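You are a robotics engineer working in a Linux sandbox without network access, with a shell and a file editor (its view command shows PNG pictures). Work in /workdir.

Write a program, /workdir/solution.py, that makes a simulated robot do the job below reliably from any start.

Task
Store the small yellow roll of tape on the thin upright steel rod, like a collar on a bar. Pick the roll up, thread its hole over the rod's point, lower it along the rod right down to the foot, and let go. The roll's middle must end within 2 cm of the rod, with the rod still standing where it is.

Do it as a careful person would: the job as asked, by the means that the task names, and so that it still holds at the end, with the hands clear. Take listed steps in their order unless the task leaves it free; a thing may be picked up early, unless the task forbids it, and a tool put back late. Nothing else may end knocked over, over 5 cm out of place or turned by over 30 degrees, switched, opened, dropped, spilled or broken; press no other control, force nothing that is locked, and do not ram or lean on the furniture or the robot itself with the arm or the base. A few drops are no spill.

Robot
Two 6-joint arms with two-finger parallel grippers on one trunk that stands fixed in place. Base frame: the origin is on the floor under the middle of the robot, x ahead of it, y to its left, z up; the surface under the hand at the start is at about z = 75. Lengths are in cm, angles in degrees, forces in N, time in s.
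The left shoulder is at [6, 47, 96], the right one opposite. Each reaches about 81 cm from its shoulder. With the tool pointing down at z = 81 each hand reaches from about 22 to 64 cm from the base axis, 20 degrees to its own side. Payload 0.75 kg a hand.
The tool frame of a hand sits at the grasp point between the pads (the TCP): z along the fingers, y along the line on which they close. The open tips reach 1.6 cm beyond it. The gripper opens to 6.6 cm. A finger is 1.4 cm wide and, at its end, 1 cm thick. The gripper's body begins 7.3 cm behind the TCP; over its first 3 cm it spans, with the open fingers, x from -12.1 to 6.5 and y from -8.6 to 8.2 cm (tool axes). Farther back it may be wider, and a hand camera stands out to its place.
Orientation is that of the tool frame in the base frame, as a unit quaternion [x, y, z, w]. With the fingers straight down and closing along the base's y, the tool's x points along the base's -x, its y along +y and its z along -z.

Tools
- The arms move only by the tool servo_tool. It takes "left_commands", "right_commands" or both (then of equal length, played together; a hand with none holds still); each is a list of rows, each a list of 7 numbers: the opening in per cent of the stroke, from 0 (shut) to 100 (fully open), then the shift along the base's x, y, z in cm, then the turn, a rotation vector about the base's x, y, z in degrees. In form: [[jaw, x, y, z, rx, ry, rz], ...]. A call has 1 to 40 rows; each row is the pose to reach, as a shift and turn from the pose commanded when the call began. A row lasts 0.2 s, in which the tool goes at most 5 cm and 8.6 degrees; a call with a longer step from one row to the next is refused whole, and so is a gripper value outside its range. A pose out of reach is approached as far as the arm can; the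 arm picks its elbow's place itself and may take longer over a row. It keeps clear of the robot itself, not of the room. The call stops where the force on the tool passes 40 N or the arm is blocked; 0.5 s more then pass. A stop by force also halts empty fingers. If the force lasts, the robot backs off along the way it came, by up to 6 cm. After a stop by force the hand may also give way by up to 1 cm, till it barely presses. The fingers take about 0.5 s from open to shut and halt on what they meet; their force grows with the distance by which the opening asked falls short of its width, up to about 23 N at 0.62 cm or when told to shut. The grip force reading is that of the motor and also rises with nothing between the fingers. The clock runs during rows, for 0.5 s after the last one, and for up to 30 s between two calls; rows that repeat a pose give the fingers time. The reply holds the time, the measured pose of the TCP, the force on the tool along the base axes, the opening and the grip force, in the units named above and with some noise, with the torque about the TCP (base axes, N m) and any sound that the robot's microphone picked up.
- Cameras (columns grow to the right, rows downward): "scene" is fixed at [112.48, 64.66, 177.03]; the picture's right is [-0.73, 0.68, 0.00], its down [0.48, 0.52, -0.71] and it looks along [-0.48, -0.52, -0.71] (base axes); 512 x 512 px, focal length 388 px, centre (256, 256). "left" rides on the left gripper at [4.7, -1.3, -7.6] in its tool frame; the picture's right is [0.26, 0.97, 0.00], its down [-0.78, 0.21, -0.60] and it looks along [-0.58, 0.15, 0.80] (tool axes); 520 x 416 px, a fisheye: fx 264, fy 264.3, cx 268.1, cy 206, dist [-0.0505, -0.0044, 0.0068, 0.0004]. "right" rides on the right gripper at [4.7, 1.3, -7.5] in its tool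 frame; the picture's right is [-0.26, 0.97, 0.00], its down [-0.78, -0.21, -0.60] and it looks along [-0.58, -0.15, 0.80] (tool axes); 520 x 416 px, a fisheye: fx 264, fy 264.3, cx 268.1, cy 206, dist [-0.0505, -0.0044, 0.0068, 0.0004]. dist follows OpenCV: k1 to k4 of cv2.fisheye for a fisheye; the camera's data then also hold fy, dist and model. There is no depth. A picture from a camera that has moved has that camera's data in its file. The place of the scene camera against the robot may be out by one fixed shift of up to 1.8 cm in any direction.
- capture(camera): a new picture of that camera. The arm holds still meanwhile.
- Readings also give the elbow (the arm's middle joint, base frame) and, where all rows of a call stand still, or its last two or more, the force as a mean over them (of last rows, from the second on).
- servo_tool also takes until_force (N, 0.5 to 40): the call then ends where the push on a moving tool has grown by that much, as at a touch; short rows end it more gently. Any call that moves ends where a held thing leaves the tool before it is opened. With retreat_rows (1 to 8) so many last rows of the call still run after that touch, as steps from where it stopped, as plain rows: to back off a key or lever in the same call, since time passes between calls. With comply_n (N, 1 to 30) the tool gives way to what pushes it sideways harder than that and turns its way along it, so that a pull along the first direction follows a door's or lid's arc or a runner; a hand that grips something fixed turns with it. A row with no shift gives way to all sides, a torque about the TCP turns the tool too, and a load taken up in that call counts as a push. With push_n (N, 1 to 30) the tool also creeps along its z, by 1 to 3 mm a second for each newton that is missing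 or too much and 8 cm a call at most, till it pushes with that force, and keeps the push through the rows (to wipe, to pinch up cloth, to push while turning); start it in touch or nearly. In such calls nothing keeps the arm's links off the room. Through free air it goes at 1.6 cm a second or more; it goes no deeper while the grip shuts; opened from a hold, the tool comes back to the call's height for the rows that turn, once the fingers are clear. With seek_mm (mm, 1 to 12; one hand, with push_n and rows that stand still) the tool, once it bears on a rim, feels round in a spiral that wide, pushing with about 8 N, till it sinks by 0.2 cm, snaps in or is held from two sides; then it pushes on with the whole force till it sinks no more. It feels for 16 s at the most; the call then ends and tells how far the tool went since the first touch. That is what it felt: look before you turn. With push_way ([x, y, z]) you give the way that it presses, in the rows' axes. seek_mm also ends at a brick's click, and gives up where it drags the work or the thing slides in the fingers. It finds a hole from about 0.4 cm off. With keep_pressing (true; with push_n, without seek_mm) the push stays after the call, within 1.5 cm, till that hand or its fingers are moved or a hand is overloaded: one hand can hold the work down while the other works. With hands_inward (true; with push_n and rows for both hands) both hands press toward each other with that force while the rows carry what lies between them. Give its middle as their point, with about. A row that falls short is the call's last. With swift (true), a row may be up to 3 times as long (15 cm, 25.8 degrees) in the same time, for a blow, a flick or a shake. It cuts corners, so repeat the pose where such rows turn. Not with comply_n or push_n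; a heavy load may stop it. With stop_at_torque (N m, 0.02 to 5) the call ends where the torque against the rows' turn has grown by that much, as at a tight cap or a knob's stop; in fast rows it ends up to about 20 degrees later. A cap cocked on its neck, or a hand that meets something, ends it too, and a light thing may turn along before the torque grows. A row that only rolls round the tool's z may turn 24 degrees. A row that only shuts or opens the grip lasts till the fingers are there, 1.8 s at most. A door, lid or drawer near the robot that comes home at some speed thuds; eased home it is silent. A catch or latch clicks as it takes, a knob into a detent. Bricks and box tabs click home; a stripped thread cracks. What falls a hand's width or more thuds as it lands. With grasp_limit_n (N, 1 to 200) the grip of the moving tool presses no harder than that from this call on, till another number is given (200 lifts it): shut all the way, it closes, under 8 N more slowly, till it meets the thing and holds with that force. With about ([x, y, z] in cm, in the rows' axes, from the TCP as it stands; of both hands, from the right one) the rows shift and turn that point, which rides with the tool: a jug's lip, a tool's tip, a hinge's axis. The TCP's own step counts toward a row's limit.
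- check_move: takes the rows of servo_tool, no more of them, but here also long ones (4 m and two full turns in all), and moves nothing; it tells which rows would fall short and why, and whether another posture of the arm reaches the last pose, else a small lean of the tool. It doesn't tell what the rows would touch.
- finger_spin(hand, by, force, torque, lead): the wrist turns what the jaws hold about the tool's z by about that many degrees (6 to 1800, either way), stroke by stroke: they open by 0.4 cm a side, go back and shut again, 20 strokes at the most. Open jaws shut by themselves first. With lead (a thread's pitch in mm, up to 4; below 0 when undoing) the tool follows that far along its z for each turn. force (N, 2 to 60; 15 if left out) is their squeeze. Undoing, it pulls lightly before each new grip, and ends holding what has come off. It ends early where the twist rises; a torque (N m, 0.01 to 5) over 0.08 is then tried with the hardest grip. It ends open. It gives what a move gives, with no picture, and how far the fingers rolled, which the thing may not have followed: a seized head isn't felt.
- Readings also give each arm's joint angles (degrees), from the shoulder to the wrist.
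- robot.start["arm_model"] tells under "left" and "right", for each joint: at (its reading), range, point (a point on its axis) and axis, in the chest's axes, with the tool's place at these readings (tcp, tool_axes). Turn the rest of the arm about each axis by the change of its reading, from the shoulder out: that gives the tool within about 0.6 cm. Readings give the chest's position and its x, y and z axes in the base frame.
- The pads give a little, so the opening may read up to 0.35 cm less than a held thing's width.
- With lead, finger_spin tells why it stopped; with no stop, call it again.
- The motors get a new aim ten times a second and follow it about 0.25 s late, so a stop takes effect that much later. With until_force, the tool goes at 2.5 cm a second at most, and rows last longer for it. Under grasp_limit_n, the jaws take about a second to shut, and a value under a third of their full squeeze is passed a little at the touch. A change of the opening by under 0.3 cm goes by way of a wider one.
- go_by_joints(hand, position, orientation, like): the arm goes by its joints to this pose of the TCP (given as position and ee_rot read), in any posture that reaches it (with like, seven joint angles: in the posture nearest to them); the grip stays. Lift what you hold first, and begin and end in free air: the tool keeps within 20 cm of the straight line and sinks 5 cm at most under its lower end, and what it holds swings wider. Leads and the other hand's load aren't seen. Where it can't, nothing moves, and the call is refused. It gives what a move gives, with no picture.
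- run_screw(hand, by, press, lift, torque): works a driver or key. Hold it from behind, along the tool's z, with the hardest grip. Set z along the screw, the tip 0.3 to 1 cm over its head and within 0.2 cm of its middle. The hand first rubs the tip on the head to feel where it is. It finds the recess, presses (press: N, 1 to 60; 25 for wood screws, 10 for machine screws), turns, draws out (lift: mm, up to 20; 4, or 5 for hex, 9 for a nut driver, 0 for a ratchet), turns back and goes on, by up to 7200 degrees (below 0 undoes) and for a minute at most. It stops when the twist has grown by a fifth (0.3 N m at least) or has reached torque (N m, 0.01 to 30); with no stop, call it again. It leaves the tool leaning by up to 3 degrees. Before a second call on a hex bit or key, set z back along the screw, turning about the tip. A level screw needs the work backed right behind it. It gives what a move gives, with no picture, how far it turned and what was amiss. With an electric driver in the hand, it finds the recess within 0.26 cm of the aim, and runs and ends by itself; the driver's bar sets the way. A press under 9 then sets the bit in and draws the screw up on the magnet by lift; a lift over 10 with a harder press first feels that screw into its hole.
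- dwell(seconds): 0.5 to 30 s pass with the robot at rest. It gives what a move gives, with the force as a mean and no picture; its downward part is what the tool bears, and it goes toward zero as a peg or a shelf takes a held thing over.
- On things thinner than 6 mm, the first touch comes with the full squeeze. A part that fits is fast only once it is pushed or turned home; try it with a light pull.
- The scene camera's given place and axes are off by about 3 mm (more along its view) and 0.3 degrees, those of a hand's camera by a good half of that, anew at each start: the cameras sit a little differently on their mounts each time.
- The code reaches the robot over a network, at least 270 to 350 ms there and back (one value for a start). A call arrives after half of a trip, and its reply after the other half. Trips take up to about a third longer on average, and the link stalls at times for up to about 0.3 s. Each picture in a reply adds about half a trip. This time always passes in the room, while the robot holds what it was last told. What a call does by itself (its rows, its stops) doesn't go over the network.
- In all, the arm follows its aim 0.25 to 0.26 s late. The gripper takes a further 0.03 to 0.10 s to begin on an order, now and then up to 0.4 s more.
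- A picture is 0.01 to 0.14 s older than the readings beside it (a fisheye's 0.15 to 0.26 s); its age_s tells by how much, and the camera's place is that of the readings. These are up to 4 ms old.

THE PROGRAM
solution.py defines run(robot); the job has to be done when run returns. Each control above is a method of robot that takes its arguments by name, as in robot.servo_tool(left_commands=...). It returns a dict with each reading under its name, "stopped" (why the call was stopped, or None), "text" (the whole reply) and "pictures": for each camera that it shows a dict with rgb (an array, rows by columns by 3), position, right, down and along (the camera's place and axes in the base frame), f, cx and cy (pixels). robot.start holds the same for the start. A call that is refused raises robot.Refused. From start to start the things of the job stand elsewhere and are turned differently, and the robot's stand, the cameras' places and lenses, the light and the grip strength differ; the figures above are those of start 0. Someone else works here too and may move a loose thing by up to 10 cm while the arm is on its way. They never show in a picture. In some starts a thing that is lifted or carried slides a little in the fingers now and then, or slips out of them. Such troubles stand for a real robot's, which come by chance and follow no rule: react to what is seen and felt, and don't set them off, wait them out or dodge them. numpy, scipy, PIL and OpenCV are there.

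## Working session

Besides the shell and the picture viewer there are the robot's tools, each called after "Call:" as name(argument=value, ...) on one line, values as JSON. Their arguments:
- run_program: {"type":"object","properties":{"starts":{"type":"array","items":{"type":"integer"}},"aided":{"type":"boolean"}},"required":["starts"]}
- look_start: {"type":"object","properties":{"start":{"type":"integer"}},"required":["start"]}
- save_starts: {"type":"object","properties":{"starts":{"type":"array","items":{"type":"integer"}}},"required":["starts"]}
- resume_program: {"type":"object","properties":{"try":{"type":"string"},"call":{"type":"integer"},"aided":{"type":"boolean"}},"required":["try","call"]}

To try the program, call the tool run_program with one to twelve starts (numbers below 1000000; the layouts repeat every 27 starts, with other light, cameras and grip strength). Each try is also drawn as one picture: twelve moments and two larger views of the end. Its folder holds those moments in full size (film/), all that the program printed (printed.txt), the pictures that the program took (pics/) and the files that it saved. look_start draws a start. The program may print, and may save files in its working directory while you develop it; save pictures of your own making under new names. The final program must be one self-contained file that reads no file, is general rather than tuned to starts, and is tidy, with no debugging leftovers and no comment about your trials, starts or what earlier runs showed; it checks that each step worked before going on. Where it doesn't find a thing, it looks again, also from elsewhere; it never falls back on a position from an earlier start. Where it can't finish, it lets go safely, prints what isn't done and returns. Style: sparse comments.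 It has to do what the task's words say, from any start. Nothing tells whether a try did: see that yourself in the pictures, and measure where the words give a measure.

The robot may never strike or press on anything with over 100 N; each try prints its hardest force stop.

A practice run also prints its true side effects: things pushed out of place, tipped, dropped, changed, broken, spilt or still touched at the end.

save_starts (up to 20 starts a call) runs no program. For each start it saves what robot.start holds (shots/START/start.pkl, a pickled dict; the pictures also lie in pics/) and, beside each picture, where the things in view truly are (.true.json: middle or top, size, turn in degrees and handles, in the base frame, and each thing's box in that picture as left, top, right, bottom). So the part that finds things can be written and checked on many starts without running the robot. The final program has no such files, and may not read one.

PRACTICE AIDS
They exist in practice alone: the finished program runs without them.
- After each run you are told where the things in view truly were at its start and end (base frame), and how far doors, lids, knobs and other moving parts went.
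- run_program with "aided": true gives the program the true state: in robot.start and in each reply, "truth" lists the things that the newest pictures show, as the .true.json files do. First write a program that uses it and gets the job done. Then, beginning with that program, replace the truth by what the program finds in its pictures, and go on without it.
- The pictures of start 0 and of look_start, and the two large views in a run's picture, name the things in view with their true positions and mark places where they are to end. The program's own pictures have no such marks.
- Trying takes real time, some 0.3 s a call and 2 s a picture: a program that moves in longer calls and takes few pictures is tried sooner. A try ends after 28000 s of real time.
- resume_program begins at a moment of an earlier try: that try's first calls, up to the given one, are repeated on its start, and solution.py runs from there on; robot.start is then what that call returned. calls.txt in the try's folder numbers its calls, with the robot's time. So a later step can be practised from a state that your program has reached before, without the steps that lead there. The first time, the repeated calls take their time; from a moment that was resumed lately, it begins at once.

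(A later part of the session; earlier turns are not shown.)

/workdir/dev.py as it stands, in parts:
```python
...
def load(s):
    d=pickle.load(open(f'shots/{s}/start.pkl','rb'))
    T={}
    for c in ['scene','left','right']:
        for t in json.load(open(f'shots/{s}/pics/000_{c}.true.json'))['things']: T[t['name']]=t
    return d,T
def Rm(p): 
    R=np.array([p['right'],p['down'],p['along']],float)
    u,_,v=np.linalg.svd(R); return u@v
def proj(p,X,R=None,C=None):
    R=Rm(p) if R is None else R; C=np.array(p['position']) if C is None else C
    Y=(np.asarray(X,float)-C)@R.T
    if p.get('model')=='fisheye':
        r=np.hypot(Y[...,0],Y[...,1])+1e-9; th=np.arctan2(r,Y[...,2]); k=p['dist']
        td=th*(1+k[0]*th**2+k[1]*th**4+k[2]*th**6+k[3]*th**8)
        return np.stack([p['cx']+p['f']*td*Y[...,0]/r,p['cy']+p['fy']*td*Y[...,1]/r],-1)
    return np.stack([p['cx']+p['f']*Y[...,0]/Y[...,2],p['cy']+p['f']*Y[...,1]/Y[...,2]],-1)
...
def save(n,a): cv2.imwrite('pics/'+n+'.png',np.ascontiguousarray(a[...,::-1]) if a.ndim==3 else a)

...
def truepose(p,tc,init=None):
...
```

View /workdir/pics/a.png

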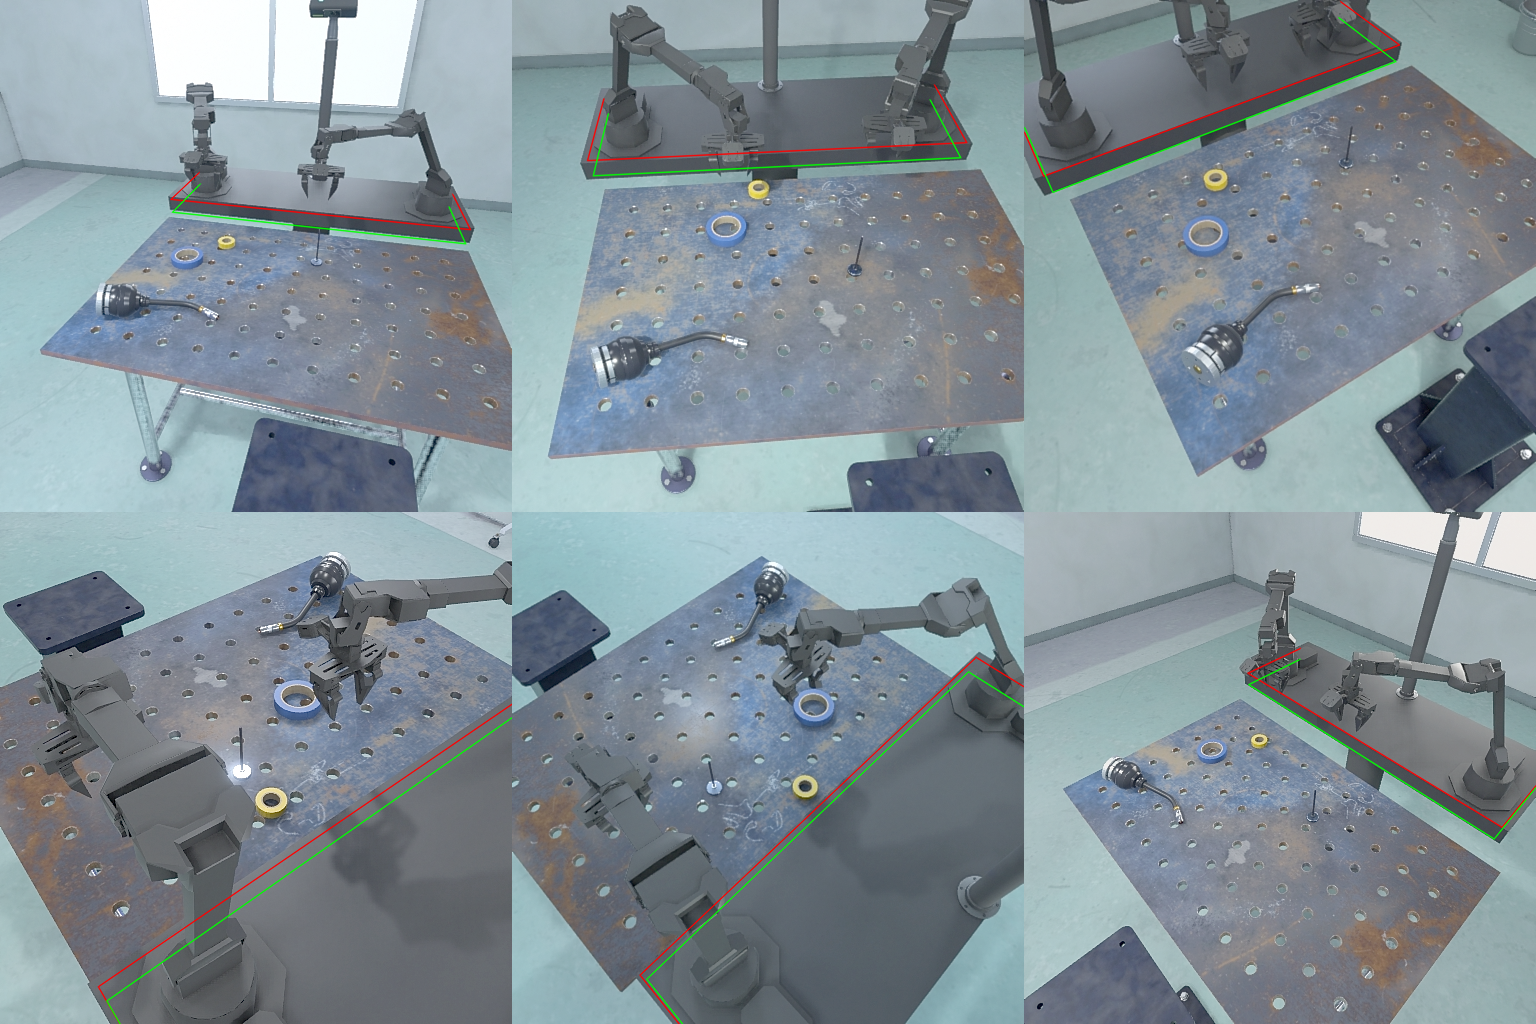

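Call:
run_program(starts=[18], aided=true)

```text
start 18: the program ran to its end; ended at 81 s after 68 calls; force stops 0; side effects: none; picture: runs/003_start18/film.png
truly, at the start (base frame, cm): insulating tape middle [42.2, 14.3, 75.9], turned 81.0 degrees; welding table top top [60.0, 0.0, 75.0], turned -90.0 degrees; masking tape middle [51.0, -8.2, 76.2], turned -90.0 degrees; thin pointed rod middle [52.6, 18.5, 81.9], turned -90.0 degrees
truly, at the end (base frame, cm): insulating tape middle [47.7, 8.9, 75.9], turned 48.0 degrees; welding table top top [60.0, 0.0, 75.0], turned -90.0 degrees; thin pointed rod middle [52.6, 18.5, 81.9], turned -90.0 degrees; masking tape middle [51.0, -8.2, 76.2], turned -90.0 degrees
2 ] err [-0.3   0.3  -0.48] [ 0.73  0.62 -0.34] q [41.9, 25.0, 0.0, 136.0, -0.8, -32.0, 0.2] F [-0.3, -1.8, -1.4] None []
z0 t 52.0 cmd [38.49 17.65 79.9 ] err [-0.21  0.23 -0.02] [ 0.37  0.38 -0.32] q [41.9, 25.0, 0.0, 136.0, -0.7, -32.5, 0.2] F [-2.5, 3.9, 6.8] None []
z-0.3 t 53.4 cmd [38.49 17.65 79.6 ] err [-0.19  0.21  0.11] [ 0.13  0.19 -0.27] q [41.9, 25.5, 0.0, 136.0, -0.7, -33.1, 0.2] F [-2.1, 3.1, 8.4] None []
z0 t 54.6 cmd [38.49 17.65 79.9 ] err [-0.19  0.21 -0.2 ] [ 0.31  0.23 -0.34] q [41.9, 25.5, 0.0, 135.9, -0.7, -33.0, 0.2] F [-1.5, 2.1, -1.0] None []
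left hand would fall short: row 1 (row 1: joint 2 at its end (1 is at the shoulder); short by 4.8 cm and 0.0 degrees; no clear posture reaches the last pose from here)
 t 57.9 cmd [38.49 17.65 99.9 ] err [-0.09 -0.   -1.36] [ 1.19  1.38 -0.41] q [42.0, -6.5, 0.0, 126.8, 2.1, 9.6, -2.4] F [0.3, -1.1, -11.4] None []
 t 59.9 cmd [45.78 22.67 97.  ] err [-0.23 -0.09 -0.17] [-0.1   0.28 -0.46] q [31.6, 7.5, 0.0, 101.9, 0.4, 45.8, -0.5] F [-13.1, 7.2, -4.1] None []
 t 62.5 cmd [45.78 22.67 97.  ] err [ 0.01 -0.13 -1.14] [ 0.77  1.58 -0.18] q [31.5, 1.6, 0.0, 123.4, 1.9, 4.9, -1.8] F [13.8, -8.2, -2.1] None []
 t 64.5 cmd [45.78 22.67 93.  ] err [ 0.07 -0.12  0.41] [ 0.02 -0.28 -0.25] q [31.5, 4.7, 0.0, 126.5, -0.5, -3.3, 0.2] F [1.5, -1.7, 7.4] None []
 t 66.4 cmd [49.19 20.59 93.  ] err [-0.34  0.12 -0.24] [ 0.3   0.12 -0.33] q [31.5, 10.9, 0.0, 118.8, -3.4, -1.4, 3.1] F [-12.2, 7.4, -0.6] None []
 t 68.3 cmd [52.6 18.5 93. ] err [-0.32  0.18 -0.32] [ 0.34  0.27 -0.07] q [31.5, 17.1, 0.0, 109.5, -2.4, 1.9, 2.2] F [-13.0, 8.0, 0.1] None []
 t 70.0 cmd [54.17 21.06 93.  ] err [-0.34  0.16 -0.43] [ 0.34  0.58 -0.07] q [28.3, 17.3, 0.0, 109.1, 2.7, 2.4, -2.8] F [-9.7, 4.5, 3.8] None []
 t 72.0 cmd [51.03 15.94 93.  ] err [-0.22  0.29 -0.42] [0.43 0.61 0.14] q [34.4, 17.3, 0.0, 109.0, 3.4, 2.5, -3.4] F [-8.3, 4.8, 0.3] None []
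 t 73.7 cmd [52.6 18.5 93. ] err [-0.28  0.01 -0.42] [ 0.44  0.61 -0.33] q [31.5, 17.4, 0.0, 108.9, 4.0, 2.5, -4.3] F [-7.9, 4.3, 2.0] None []
 t 75.7 cmd [52.6 18.5 99. ] err [-0.19  0.   -2.4 ] [ 1.48  2.45 -0.33] q [31.5, 13.6, 0.0, 104.3, 1.2, 12.9, -1.4] F [-1.1, 1.1, -10.0] None []
 t 78.0 cmd [47.48 21.63 93.  ] err [-0.15  0.07 -1.26] [ 1.28  1.71 -0.08] q [31.5, 9.5, 0.0, 122.3, 0.5, -1.6, -0.8] F [13.0, -7.8, -3.8] None []
 t 79.9 cmd [47.48 21.63 87.  ] err [-0.15  0.08  0.38] [ 0.07  0.24 -0.05] q [31.4, 16.1, 0.0, 125.3, -0.2, -13.2, 0.1] F [4.2, -1.1, 6.8] None []
```

```bash
cd /workdir; ls runs/003_start18 runs/003_start18/pics | head -40; cat runs/003_start18/printed.txt | cut -c1-190 | head -85
```

```text
runs/003_start18:
calls.txt
film
film.png
log.pkl
pics
printed.txt
solution.py

runs/003_start18/pics:
000_left.json
000_left.png
000_right.json
000_right.png
000_scene.json
000_scene.png
004_left.json
004_left.png
006_left.json
006_left.png
008_left.json
008_left.png
011_left.json
011_left.png
051_left.json
051_left.png
056_left.json
056_left.png
059_left.json
059_left.png
061_left.json
061_left.png
064_left.json
064_left.png
066_left.json
066_left.png
068_left.json
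068_left.png
071_left.json
071_left.png
/workdir/runs/003_start18 3.13.15 (main, Aug  5 2026, 12:25:43) [GCC 15.3.0]
 t 3.9 cmd [ 35. -45. 103.] err [-0.01  0.33 -0.15] [0.46 1.6  0.11] q [4.2, -11.4, 0.0, 108.6, 0.6, 84.4, 4.0] F [1.7, 2.3, -7.4] None []
 t 6.7 cmd [39.23 16.98 97.9 ] err [-0.29  0.41 -0.36] [0.64 0.65 0.16] q [42.0, 6.1, 0.0, 100.9, 0.0, 54.0, 0.0] F [-10.0, 8.1, -1.5] None []
t: 6.7
left_position: [38.94, 17.39, 97.54]
left_ee_rot: [0.353, 0.921, -0.059, 0.155]
left_ft_force: [-10.0, 8.1, -1.5]
left_torque: [0.36, 0.32, 0.03]
left_gripper_width: 6.58
left_gripper_force: 0.1
left_joint angles: [42.0, 6.1, 0.0, 100.9, 0.0, 54.0, 0.0]
left_elbow: [12.68, 40.69, 124.93]
right_position: [35.03, -44.67, 102.93]
right_ee_rot: [0.0, 1.0, 0.004, -0.013]
right_ft_force: [2.6, 0.8, -7.3]
right_torque: [-0.06, -0.3, -0.03]
right_gripper_width: 6.59
right_gripper_force: 0.1
right_joint angles: [4.2, -11.5, 0.0, 108.5, 0.6, 84.4, 4.0]
right_elbow: [5.9, -46.97, 126.33]
left joints allow a turn about the tool's z of: [170.0, -170.0]
chest position: [0.0, -0.01, 96.0]
chest axes: [[1.0, 0.0, 0.0], [0.0, 1.0, 0.0], [0.0, 0.0, 1.0]]
taken
 t 9.0 cmd [38.49 17.65 87.9 ] err [ 0.05 -0.04  0.47] [-0.08 -0.05 -0.22] q [42.0, 8.1, 0.0, 124.1, 1.0, 12.7, -1.3] F [2.1, -3.5, 7.4] None []
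 t 11.1 cmd [38.49 17.65 83.9 ] err [ 0.16 -0.09  0.42] [ 0.17  0.01 -0.48] q [41.9, 16.3, 0.0, 135.7, -0.9, -23.8, 0.3] F [3.1, -3.1, 7.0] None []
 t 13.1 cmd [38.49 17.65 79.9 ] err [-0.11  0.13  0.1 ] [ 0.37  0.38 -0.32] q [41.9, 24.8, 0.0, 135.7, -0.8, -31.9, 0.2] F [-3.6, 2.4, 8.3] None []
v0.1 t 14.9 cmd [38.56 17.73 79.9 ] err [-0.16  0.05  0.1 ] [ 0.37  0.38 -0.45] q [41.9, 24.8, 0.0, 135.7, -0.8, -32.0, 0.2] F [-2.9, 1.7, 7.6] None []
v0.2 t 16.1 cmd [38.62 17.8  79.9 ] err [-0.11  0.03  0.11] [ 0.07  0.16 -0.14] q [41.8, 25.0, 0.0, 135.7, -0.4, -32.4, 0.2] F [-4.0, 2.6, 7.4] None []
v0.3 t 17.4 cmd [38.69 17.87 79.9 ] err [-0.13 -0.    0.1 ] [ 0.15  0.24 -0.39] q [41.7, 25.0, 0.0, 135.7, -0.5, -32.4, 0.2] F [-3.5, 1.3, 5.4] None []
v0.5 t 18.6 cmd [38.82 18.02 79.9 ] err [-0.11 -0.01  0.07] [ 0.09  0.21 -0.26] q [41.4, 25.0, 0.0, 135.7, -0.4, -32.4, 0.2] F [-2.4, 1.8, 1.3] None []
v0.8 t 19.8 cmd [39.03 18.25 79.9 ] err [-0.17  0.    0.04] [ 0.24  0.31 -0.35] q [41.0, 25.0, 0.0, 135.7, -0.6, -32.2, 0.3] F [-1.1, 1.1, -0.8] None []
v0.7 t 21.0 cmd [38.96 18.17 79.9 ] err [-0.05  0.16  0.01] [0.17 0.56 0.13] q [41.0, 25.0, 0.0, 135.7, -0.2, -32.2, 0.3] F [-0.4, 3.1, 3.1] None []
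v0.5 t 22.3 cmd [38.82 18.02 79.9 ] err [-0.07  0.08  0.09] [0.35 0.16 0.01] q [41.5, 25.0, 0.0, 135.7, 0.2, -32.4, -0.3] F [1.9, 1.1, 5.1] None []
v0.3 t 23.5 cmd [38.69 17.87 79.9 ] err [-0.01  0.16  0.06] [ 0.4   0.03 -0.23] q [41.5, 25.0, 0.0, 135.7, -0.3, -32.4, -0.3] F [-0.7, 0.0, 2.0] None []
v0 t 24.9 cmd [38.49 17.65 79.9 ] err [-0.02  0.17  0.02] [0.39 0.15 0.  ] q [41.9, 25.1, 0.0, 135.7, -0.2, -32.3, -0.2] F [2.6, -2.4, 1.2] None []
v-0.3 t 26.1 cmd [38.29 17.43 79.9 ] err [-0.12  0.09  0.04] [ 0.24  0.21 -0.37] q [42.4, 25.1, 0.0, 135.7, -0.6, -32.4, 0.1] F [-0.1, -1.0, 0.3] None []
v0 t 27.3 cmd [38.49 17.65 79.9 ] err [-0.15  0.04  0.06] [ 0.16  0.13 -0.41] q [42.0, 25.1, 0.0, 135.8, -0.7, -32.6, 0.2] F [1.9, -3.1, 4.6] None []
u0.1 t 28.5 cmd [38.56 17.58 79.9 ] err [-0.22  0.13  0.05] [ 0.16  0.13 -0.41] q [42.0, 25.1, 0.0, 135.8, -0.7, -32.6, 0.2] F [-1.2, 0.9, 7.3] None []
u0.2 t 29.8 cmd [38.64 17.52 79.9 ] err [-0.29  0.18  0.05] [ 0.16  0.13 -0.41] q [42.0, 25.1, 0.0, 135.8, -0.7, -32.6, 0.2] F [-4.1, 4.0, 6.6] None []
u0.3 t 31.0 cmd [38.71 17.45 79.9 ] err [-0.34  0.24  0.05] [ 0.16  0.13 -0.41] q [42.0, 25.1, 0.0, 135.7, -0.7, -32.6, 0.2] F [-6.0, 6.2, 7.4] None []
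u0.5 t 32.2 cmd [38.86 17.32 79.9 ] err [-0.33  0.22  0.1 ] [-0.01 -0.03 -0.42] q [42.0, 25.2, 0.0, 135.4, -0.7, -32.5, 0.2] F [-8.6, 7.5, 5.2] None []
u0.8 t 33.5 cmd [39.08 17.12 79.9 ] err [-0.3   0.2   0.02] [-0.01 -0.03 -0.42] q [42.0, 25.6, 0.0, 134.6, -0.7, -32.1, 0.2] F [-7.8, 6.3, 4.3] None []
u0.7 t 34.7 cmd [39.01 17.18 79.9 ] err [-0.2   0.13  0.02] [-0.01 -0.03 -0.42] q [42.0, 25.6, 0.0, 134.5, -0.7, -32.1, 0.2] F [-5.5, 5.3, 3.9] None []
u0.5 t 35.9 cmd [38.86 17.32 79.9 ] err [-0.05  0.    0.01] [ 0.03  0.07 -0.44] q [42.0, 25.6, 0.0, 134.5, -0.7, -32.1, 0.2] F [3.0, -3.4, 0.2] None []
u0.3 t 37.2 cmd [38.71 17.45 79.9 ] err [-0.01 -0.03 -0.07] [ 0.21  0.27 -0.39] q [42.0, 25.6, 0.0, 134.8, -0.7, -32.1, 0.2] F [4.3, -6.1, 1.0] None []
u0 t 38.4 cmd [38.49 17.65 79.9 ] err [-0.11  0.06 -0.31] [ 0.5   0.44 -0.29] q [41.9, 25.6, 0.0, 135.4, -0.7, -32.3, 0.2] F [5.2, -5.7, -1.8] None []
u-0.3 t 39.6 cmd [38.27 17.85 79.9 ] err [-0.1   0.06 -0.4 ] [ 0.49  0.55 -0.45] q [41.9, 25.6, 0.0, 136.0, -0.7, -32.8, 0.2] F [6.3, -5.9, -3.2] None []
u0 t 40.9 cmd [38.49 17.65 79.9 ] err [-0.33  0.27 -0.4 ] [ 0.49  0.55 -0.45] q [41.9, 25.6, 0.0, 136.0, -0.7, -32.8, 0.2] F [-3.0, 3.0, -1.0] None []
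z0.1 t 42.2 cmd [38.49 17.65 80.  ] err [-0.31  0.26 -0.5 ] [ 0.49  0.55 -0.45] q [41.9, 25.6, 0.0, 136.0, -0.7, -32.8, 0.2] F [-3.6, 3.8, -3.2] None []
z0.2 t 43.4 cmd [38.49 17.65 80.1 ] err [-0.3   0.26 -0.58] [ 0.49  0.55 -0.45] q [41.9, 25.6, 0.0, 136.0, -0.7, -32.7, 0.2] F [0.1, 0.0, -3.2] None []
z0.3 t 44.6 cmd [38.49 17.65 80.2 ] err [-0.33  0.29 -0.74] [ 0.68  0.75 -0.41] q [41.9, 25.6, 0.0, 136.0, -0.7, -32.5, 0.2] F [0.7, -1.6, -8.9] None []
z0.5 t 45.9 cmd [38.49 17.65 80.4 ] err [-0.36  0.35 -1.04] [ 0.91  0.94 -0.45] q [41.9, 25.6, 0.0, 136.0, -0.7, -32.2, 0.2] F [2.1, -2.1, -12.2] None []
z0.8 t 47.1 cmd [38.49 17.65 80.7 ] err [-0.37  0.34 -1.09] [ 1.01  1.06 -0.29] q [41.9, 25.1, 0.0, 136.0, -0.8, -31.6, 0.2] F [2.7, -4.1, -13.6] None []
z0.7 t 48.3 cmd [38.49 17.65 80.6 ] err [-0.37  0.35 -0.97] [ 1.01  1.06 -0.29] q [41.9, 25.0, 0.0, 136.0, -0.8, -31.6, 0.2] F [3.4, -4.4, -10.3] None []
z0.5 t 49.5 cmd [38.49 17.65 80.4 ] err [-0.37  0.35 -0.76] [ 0.86  0.96 -0.36] q [41.9, 25.0, 0.0, 136.0, -0.8, -31.6, 0.2] F [1.7, -2.9, -4.1] None []
z0.3 t 50.8 cmd [38.49 17.65 80.2 ] err [-0.3   0.3  -0.48] [ 0.73  0.62 -0.34] q [41.9, 25.0, 0.0, 136.0, -0.8, -32.0, 0.2] F [-0.3, -1.8, -1.4] None []
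z0 t 52.0 cmd [38.49 17.65 79.9 ] err [-0.21  0.23 -0.02] [ 0.37  0.38 -0.32] q [41.9, 25.0, 0.0, 136.0, -0.7, -32.5, 0.2] F [-2.5, 3.9, 6.8] None []
z-0.3 t 53.4 cmd [38.49 17.65 79.6 ] err [-0.19  0.21  0.11] [ 0.13  0.19 -0.27] q [41.9, 25.5, 0.0, 136.0, -0.7, -33.1, 0.2] F [-2.1, 3.1, 8.4] None []
z0 t 54.6 cmd [38.49 17.65 79.9 ] err [-0.19  0.21 -0.2 ] [ 0.31  0.23 -0.34] q [41.9, 25.5, 0.0, 135.9, -0.7, -33.0, 0.2] F [-1.5, 2.1, -1.0] None []
left hand would fall short: row 1 (row 1: joint 2 at its end (1 is at the shoulder); short by 4.8 cm and 0.0 degrees; no clear posture reaches the last pose from here)
 t 57.9 cmd [38.49 17.65 99.9 ] err [-0.09 -0.   -1.36] [ 1.19  1.38 -0.41] q [42.0, -6.5, 0.0, 126.8, 2.1, 9.6, -2.4] F [0.3, -1.1, -11.4] None []
 t 59.9 cmd [45.78 22.67 97.  ] err [-0.23 -0.09 -0.17] [-0.1   0.28 -0.46] q [31.6, 7.5, 0.0, 101.9, 0.4, 45.8, -0.5] F [-13.1, 7.2, -4.1] None []
 t 62.5 cmd [45.78 22.67 97.  ] err [ 0.01 -0.13 -1.14] [ 0.77  1.58 -0.18] q [31.5, 1.6, 0.0, 123.4, 1.9, 4.9, -1.8] F [13.8, -8.2, -2.1] None []
 t 64.5 cmd [45.78 22.67 93.  ] err [ 0.07 -0.12  0.41] [ 0.02 -0.28 -0.25] q [31.5, 4.7, 0.0, 126.5, -0.5, -3.3, 0.2] F [1.5, -1.7, 7.4] None []
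 t 66.4 cmd [49.19 20.59 93.  ] err [-0.34  0.12 -0.24] [ 0.3   0.12 -0.33] q [31.5, 10.9, 0.0, 118.8, -3.4, -1.4, 3.1] F [-12.2, 7.4, -0.6] None []
 t 68.3 cmd [52.6 18.5 93. ] err [-0.32  0.18 -0.32] [ 0.34  0.27 -0.07] q [31.5, 17.1, 0.0, 109.5, -2.4, 1.9, 2.2] F [-13.0, 8.0, 0.1] None []
 t 70.0 cmd [54.17 21.06 93.  ] err [-0.34  0.16 -0.43] [ 0.34  0.58 -0.07] q [28.3, 17.3, 0.0, 109.1, 2.7, 2.4, -2.8] F [-9.7, 4.5, 3.8] None []
 t 72.0 cmd [51.03 15.94 93.  ] err [-0.22  0.29 -0.42] [0.43 0.61 0.14] q [34.4, 17.3, 0.0, 109.0, 3.4, 2.5, -3.4] F [-8.3, 4.8, 0.3] None []
 t 73.7 cmd [52.6 18.5 93. ] err [-0.28  0.01 -0.42] [ 0.44  0.61 -0.33] q [31.5, 17.4, 0.0, 108.9, 4.0, 2.5, -4.3] F [-7.9, 4.3, 2.0] None []
 t 75.7 cmd [52.6 18.5 99. ] err [-0.19  0.   -2.4 ] [ 1.48  2.45 -0.33] q [31.5, 13.6, 0.0, 104.3, 1.2, 12.9, -1.4] F [-1.1, 1.1, -10.0] None []
 t 78.0 cmd [47.48 21.63 93.  ] err [-0.15  0.07 -1.26] [ 1.28  1.71 -0.08] q [31.5, 9.5, 0.0, 122.3, 0.5, -1.6, -0.8] F [13.0, -7.8, -3.8] None []
 t 79.9 cmd [47.48 21.63 87.  ] err [-0.15  0.08  0.38] [ 0.07  0.24 -0.05] q [31.4, 16.1, 0.0, 125.3, -0.2, -13.2, 0.1] F [4.2, -1.1, 6.8] None []
```

View /workdir/runs/003_start18/film.png

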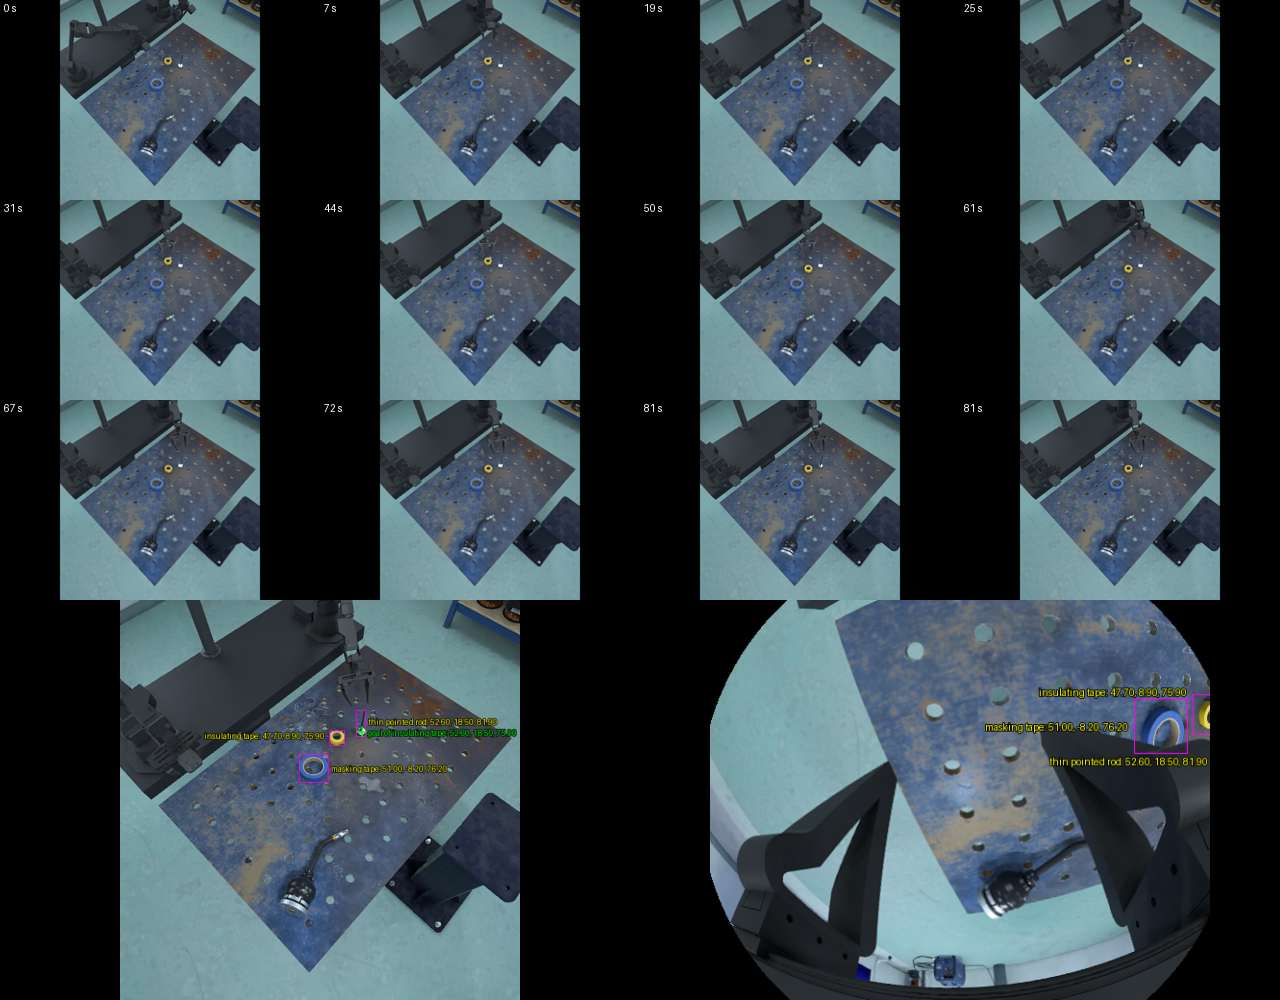

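```bash
cd /workdir; cat > t4.py <<'E'
from dev import *
np.set_printoptions(precision=2,suppress=True,linewidth=200)
L=pickle.load(open('runs/003_start18/log.pkl','rb'))
ims=[];init=None
for r in L:
    if 'left' not in r['pictures']: continue
    p=r['pictures']['left']
    if r['tag'] in('hi','mid','pre8','pre4','rod0','rod1','rod3','rod4','rod10'): ims.append(p['rgb'][::-1,::-1])
    t=truepose(p,[60,0,75],init)
    if t is None: print(r['tag'],'none');continue
    R,C,n,m,e=t
    Q=R.T@Rm(p);P=np.array(r['left_position']);tcp=C+Q@(P-p['position'])
    rad=P-[6,47,0];rad[2]=0;rad/=np.linalg.norm(rad);B=np.array([rad,np.cross([0,0,1],rad),[0,0,1]])
    w=Rot.from_matrix(Q).as_rotvec(degrees=True)
    if init is None: init=w
    print(r['tag'],n,m,round(e,2),'rot rtz',B@w,'dTCP rtz',B@(tcp-P),'F',r['left_ft_force'],p['age_s'])
save('a',np.vstack([np.hstack(ims[i:i+3]) for i in (0,3,6)]))
E
python3 t4.py
```

```text
Traceback (most recent call last):
  File "/workdir/t4.py", line 12, in <module>
    Q=R.T@Rm(p);P=np.array(r['left_position']);tcp=C+Q@(P-p['position'])
                           ~^^^^^^^^^^^^^^^^^
KeyError: 'left_position'
```

View /workdir/pics/a.png

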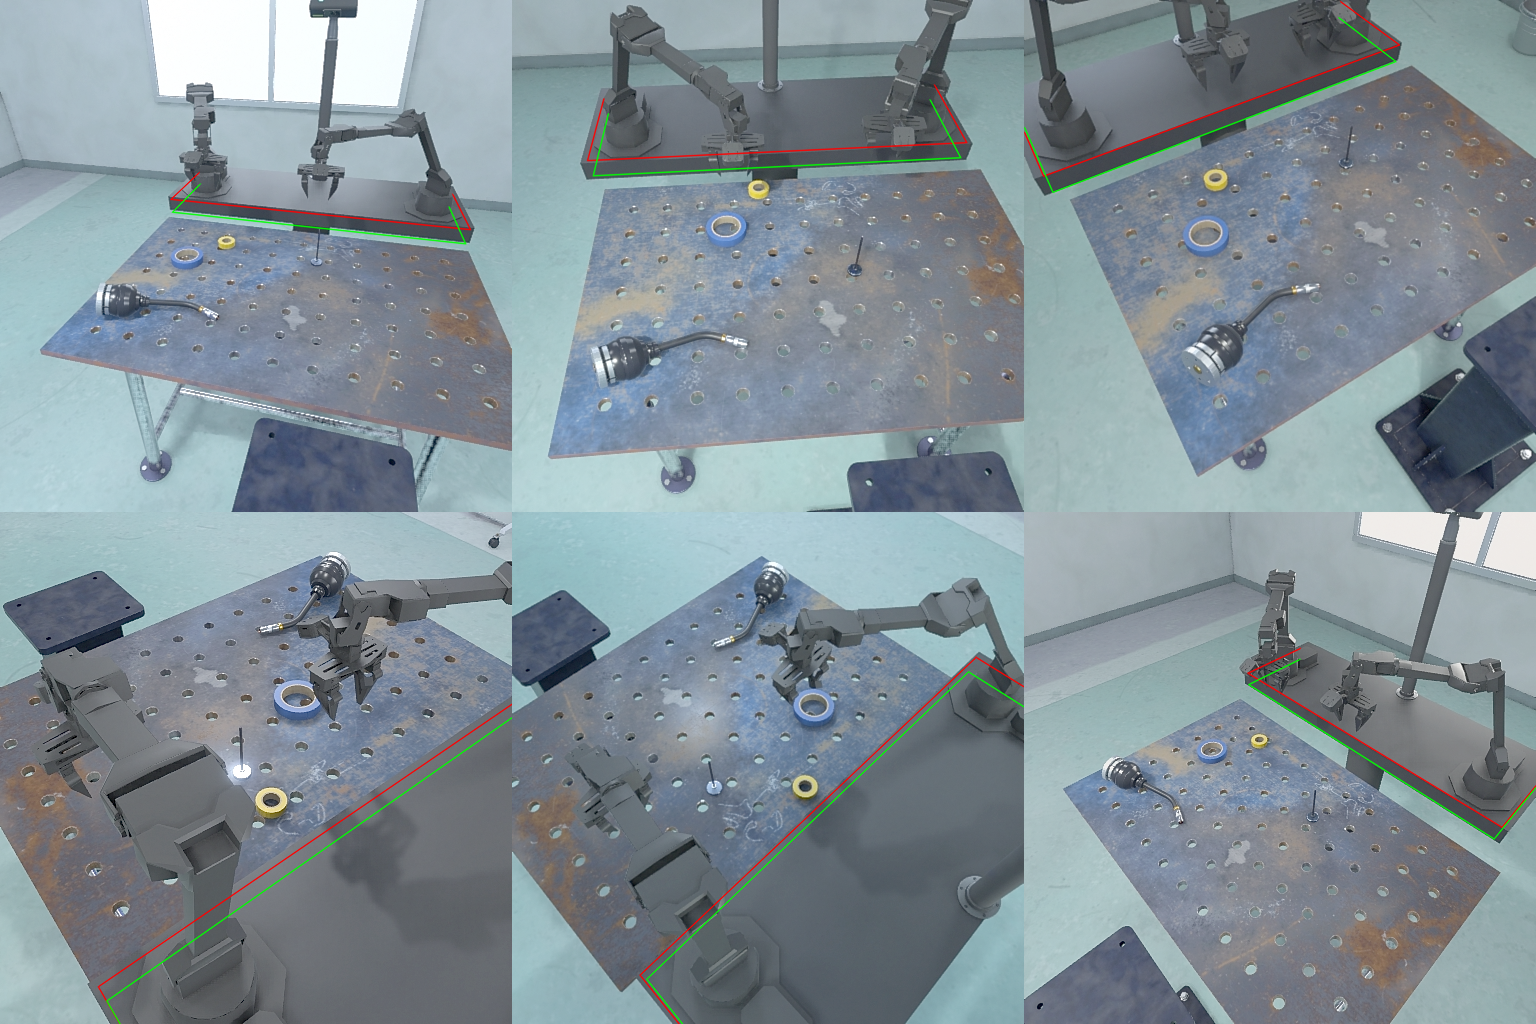

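```bash
cd /workdir; python3 - <<'E'
s=open('t4.py').read()
s=s.replace("P=np.array(r['left_position']);","P=p['position']+Rm(p).T@off;").replace(",'F',r['left_ft_force']",",P")
s=s.replace("ims=[];","d,_=load(18);off=Rm(d['pictures']['left'])@(d['left_position']-d['pictures']['left']['position']);print(L[0].keys());ims=[];")
open('t4.py','w').write(s)
E
python3 t4.py
```

```text
dict_keys(['stopped', 'text', 'taken', 'truth', 'pictures', 'tag', 'cmd'])
hi 43 59 0.11 rot rtz [-0.65 -0.16  1.77] dTCP rtz [ 0.4  -0.12  0.31] [38.91 17.35 97.53] 0.166
mid 39 51 0.09 rot rtz [-1.06 -0.29  1.56] dTCP rtz [ 0.32 -0.14  0.31] [38.49 17.63 88.32] 0.179
pre8 37 48 0.08 rot rtz [-1.41 -0.33  1.19] dTCP rtz [ 0.18 -0.13  0.29] [38.57 17.57 84.31] 0.188
pre4 21 30 0.14 rot rtz [-1.45 -0.3   1.11] dTCP rtz [ 0.13 -0.06  0.29] [38.32 17.79 79.99] 0.163
pre4b 22 26 0.09 rot rtz [-1.41 -0.29  1.19] dTCP rtz [ 0.16 -0.11  0.27] [38.24 17.85 79.69] 0.169
rod0 33 43 0.11 rot rtz [-0.79 -0.24  1.69] dTCP rtz [ 0.37 -0.13  0.28] [45.54 22.56 96.82] 0.179
rod1 42 54 0.08 rot rtz [-1.38 -0.19  1.27] dTCP rtz [ 0.31 -0.11  0.44] [45.72 22.56 95.81] 0.169
rod2 42 55 0.09 rot rtz [-1.44 -0.27  1.17] dTCP rtz [ 0.3  -0.11  0.39] [45.8  22.6  93.39] 0.161
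rod3 41 50 0.07 rot rtz [-1.4  -0.37  1.19] dTCP rtz [ 0.26 -0.05  0.31] [48.79 20.69 92.76] 0.185
rod4 38 46 0.07 rot rtz [-1.37 -0.32  1.14] dTCP rtz [ 0.25 -0.1   0.31] [52.25 18.69 92.67] 0.187
rod5 34 45 0.07 rot rtz [-1.39 -0.33  1.18] dTCP rtz [ 0.21 -0.06  0.32] [53.8  21.21 92.58] 0.178
rod6 37 44 0.07 rot rtz [-1.39 -0.31  1.17] dTCP rtz [ 0.24 -0.07  0.34] [50.76 16.25 92.57] 0.156
rod7 39 47 0.07 rot rtz [-1.35 -0.29  1.17] dTCP rtz [ 0.24 -0.08  0.35] [52.28 18.52 92.57] 0.177
rod8 37 51 0.08 rot rtz [-1.33 -0.26  1.25] dTCP rtz [ 0.27 -0.13  0.37] [52.36 18.5  96.63] 0.176
rod9 39 50 0.07 rot rtz [-1.37 -0.37  1.24] dTCP rtz [ 0.23 -0.08  0.29] [47.29 21.7  91.76] 0.182
rod10 36 43 0.08 rot rtz [-1.4  -0.34  1.19] dTCP rtz [ 0.2  -0.07  0.33] [47.26 21.72 87.36] 0.173
```

View /workdir/pics/a.png

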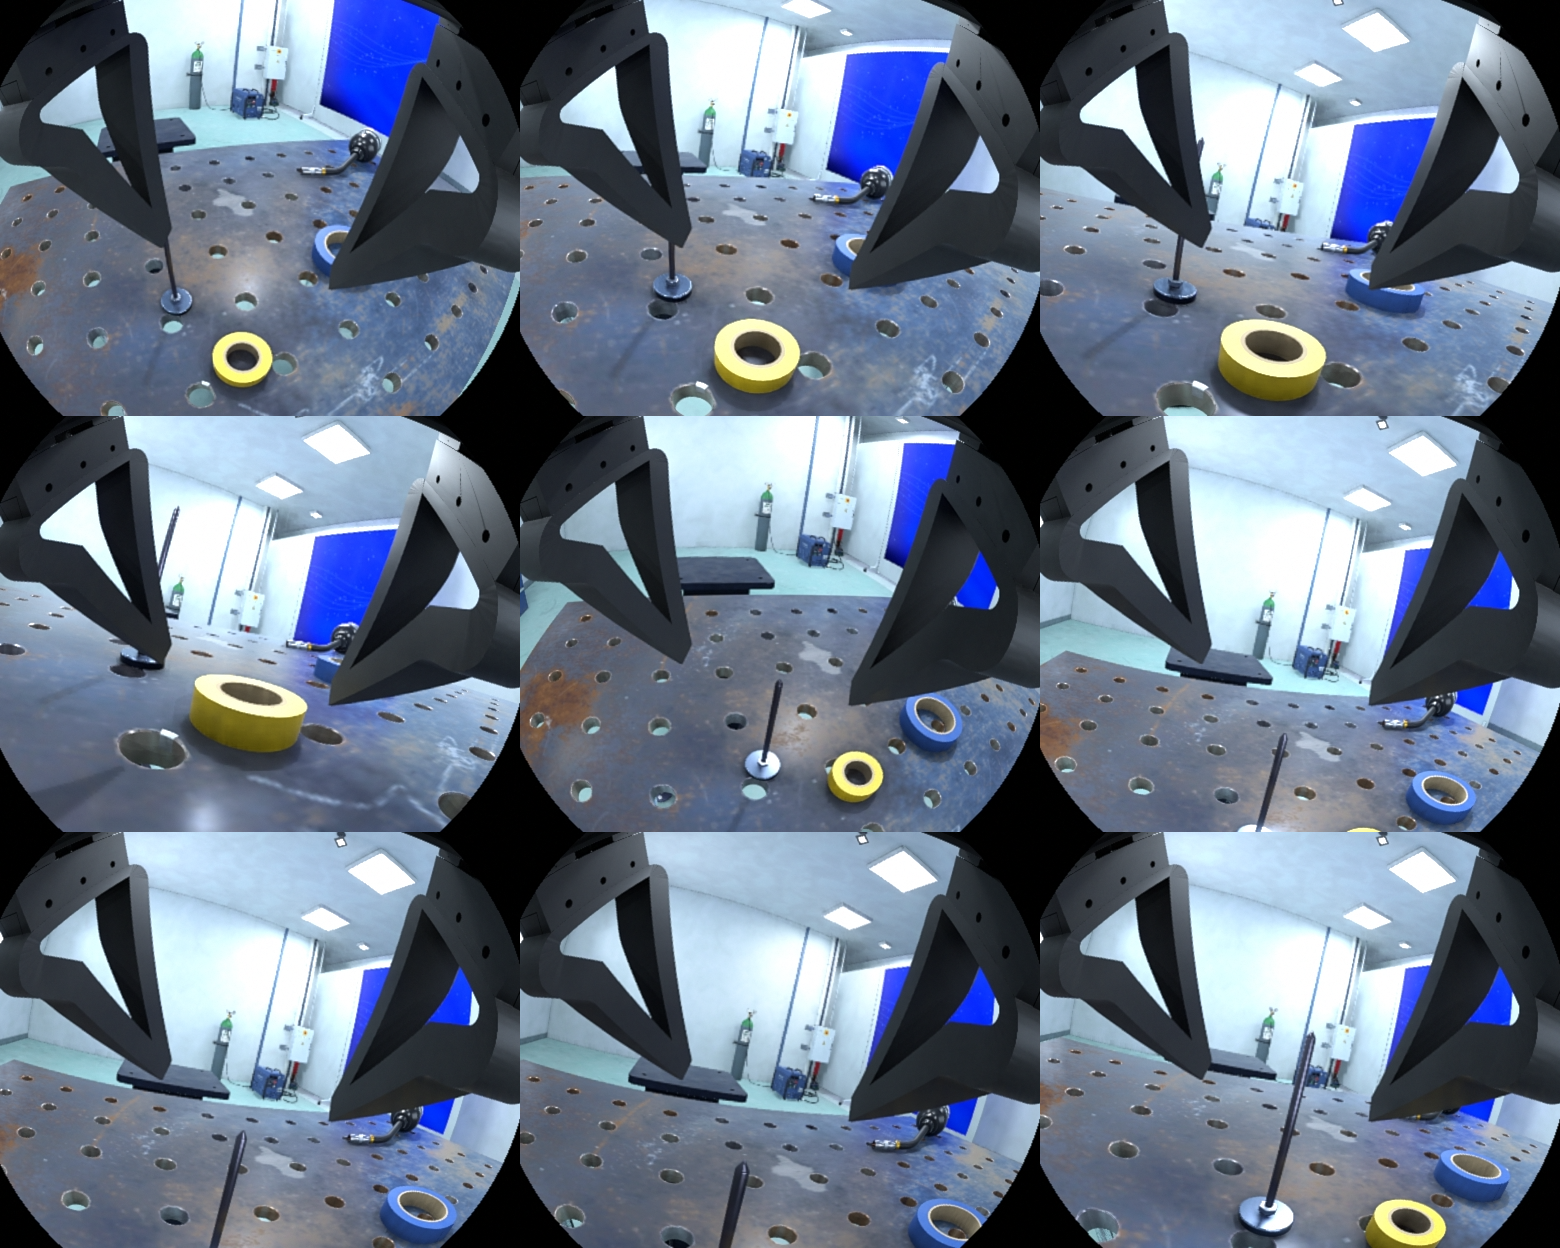

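```bash
cd /workdir; cat > t5.py <<'E'
from dev import *
np.set_printoptions(precision=3,suppress=True,linewidth=200)
L={r['tag']:r['pictures'].get('left') for r in pickle.load(open('runs/003_start18/log.pkl','rb'))}
def side(tag,c,w=8,h=(74.5,90),s=60):
    p=L[tag];R,C,*_=truepose(p,[60,0,75],[-1,0.6,1.2])
    u=np.array([c[0]-C[0],c[1]-C[1],0]);u/=np.linalg.norm(u);v=np.array([u[1],-u[0],0])
    a,b=np.meshgrid(np.arange(-w/2,w/2,1/s),np.arange(h[1],h[0],-1/s))
    X=np.array([c[0],c[1],0])+a[...,None]*v+b[...,None]*np.array([0,0,1.])
    uv=proj(p,X,R,C).astype(np.float32)
    im=cv2.remap(p['rgb'],uv[...,0],uv[...,1],cv2.INTER_CUBIC)
    im=(255*(im/255.)**0.7).astype(np.uint8)
    for z in range(75,90): cv2.line(im,(0,int((h[1]-z)*s)),(20,int((h[1]-z)*s)),(255,0,0))
    def circ(r,z,col):
        t=np.linspace(0,6.283,60);P=np.stack([c[0]+r*np.cos(t),c[1]+r*np.sin(t),0*t+z],1)
        k=((np.array([c[0],c[1],0])-C)@u)/((P-C)@u);Q=C+(P-C)*k[:,None]
        for q in Q: cv2.circle(im,(int(((q-[c[0],c[1],0])@v+w/2)*s),int((h[1]-q[2])*s)),1,col,-1)
    return im,circ
im1,c=side('rod10',(52.6,18.5),5,(72.5,90));c(2,75,(255,0,0));c(2,75.5,(0,255,0));c(0.3,87.7,(0,255,0))
im2,c=side('rod3',(52.6,18.5),5,(72.5,90));c(0.3,87.7,(0,255,0))
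im5,c=side('pre8',(52.6,18.5),5,(72.5,90));c(2,75,(255,0,0));c(2,75.5,(0,255,0))
im3,c=side('pre4',(42.2,14.3),8,(72,80.75));c(3.1,75,(255,0,0));c(3.1,76.9,(255,0,0));c(1.6,76.9,(0,255,0))
im4,c=side('pre8',(42.2,14.3),8,(71,79.75));c(3.1,75,(255,0,0));c(3.1,76.9,(255,0,0));c(1.6,76.9,(0,255,0))
save('a',np.hstack([im1,im2,im5,np.vstack([im3,im4])[:im1.shape[0]]]))
E
python3 t5.py
```

```text
(no output)
```

View /workdir/pics/a.png

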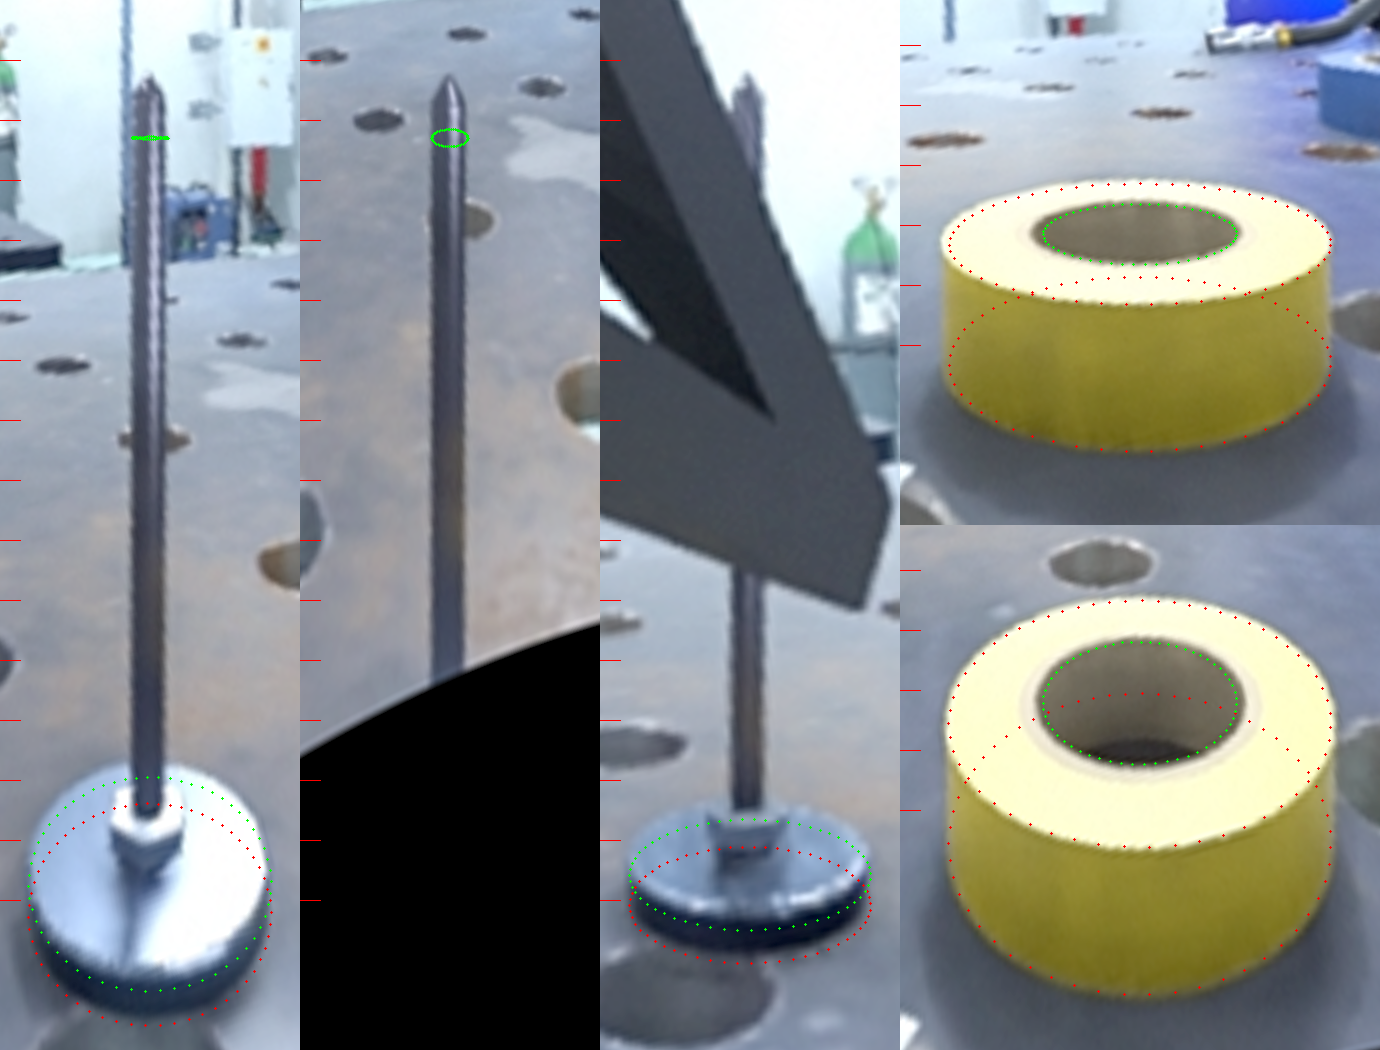

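```bash
cd /workdir; cat > t6.py <<'E'
from dev import *
np.set_printoptions(precision=2,suppress=True,linewidth=200)
ims=[];out={'left':[],'right':[]}
for s in range(40):
    d,T=load(s)
    for h in ['left','right']:
        p=d['pictures'][h];R=Rot.from_quat(d[h+'_ee_rot']).as_matrix();P=np.array(d[h+'_position'])
        ys=np.arange(-5,5,0.02);xs=np.arange(-1.5,1.5,0.02)
        X=np.stack(list(np.meshgrid(xs,ys,indexing='ij'))+[np.full((len(xs),len(ys)),1.6)],-1)
        uv=proj(p,X@R.T+P).astype(np.float32)
        im=cv2.remap(p['rgb'],uv[...,0],uv[...,1],cv2.INTER_CUBIC)
        if s<3: ims.append((255*(im/255.)**0.6).astype(np.uint8))
        g=ndi.gaussian_filter1d(im[55:95].astype(float).mean((0,2)),3,order=1)
        a=ys[60+g[60:110].argmax()];b=ys[390+g[390:440].argmin()]
        out[h].append([(a+b)/2,b-a,(R.T@(p['position']-P))[1]])
for h in out:
    o=np.array(out[h]);print(h,o[:,0],o.mean(0),o.std(0),np.corrcoef(o[:,0],o[:,2])[0,1])
save('a',np.vstack([np.hstack(ims[i:i+2]) for i in (0,2,4)]))
E
python3 t6.py
```

```text
left [-0.15 -0.01 -0.11  0.05 -0.08 -0.08 -0.24 -0.25 -0.   -0.06 -0.13 -0.1   0.02 -0.12 -0.01 -0.23 -0.17 -0.11  0.14 -0.05 -0.09 -0.05 -0.    0.03 -0.25 -0.24 -0.   -0.07  0.06 -0.08 -0.06  0.05 -0.16
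 -0.19 -0.01  0.24  0.03 -0.05 -0.18 -0.08] [-0.07  6.59 -1.24] [0.11 0.16 0.04] 0.19639706602994558
right [ 0.02  0.09 -0.1  -0.07 -0.08  0.04 -0.1   0.07  0.12  0.02 -0.13 -0.1   0.18 -0.06  0.04  0.04  0.05 -0.05 -0.08  0.06  0.11 -0.11 -0.08 -0.05 -0.03 -0.35  0.04  0.11 -0.19  0.04 -0.03  0.03 -0.03
 -0.02  0.05 -0.18  0.04 -0.03 -0.02  0.18] [-0.01  6.59  1.27] [0.1  0.13 0.07] 0.6276975607495053
```

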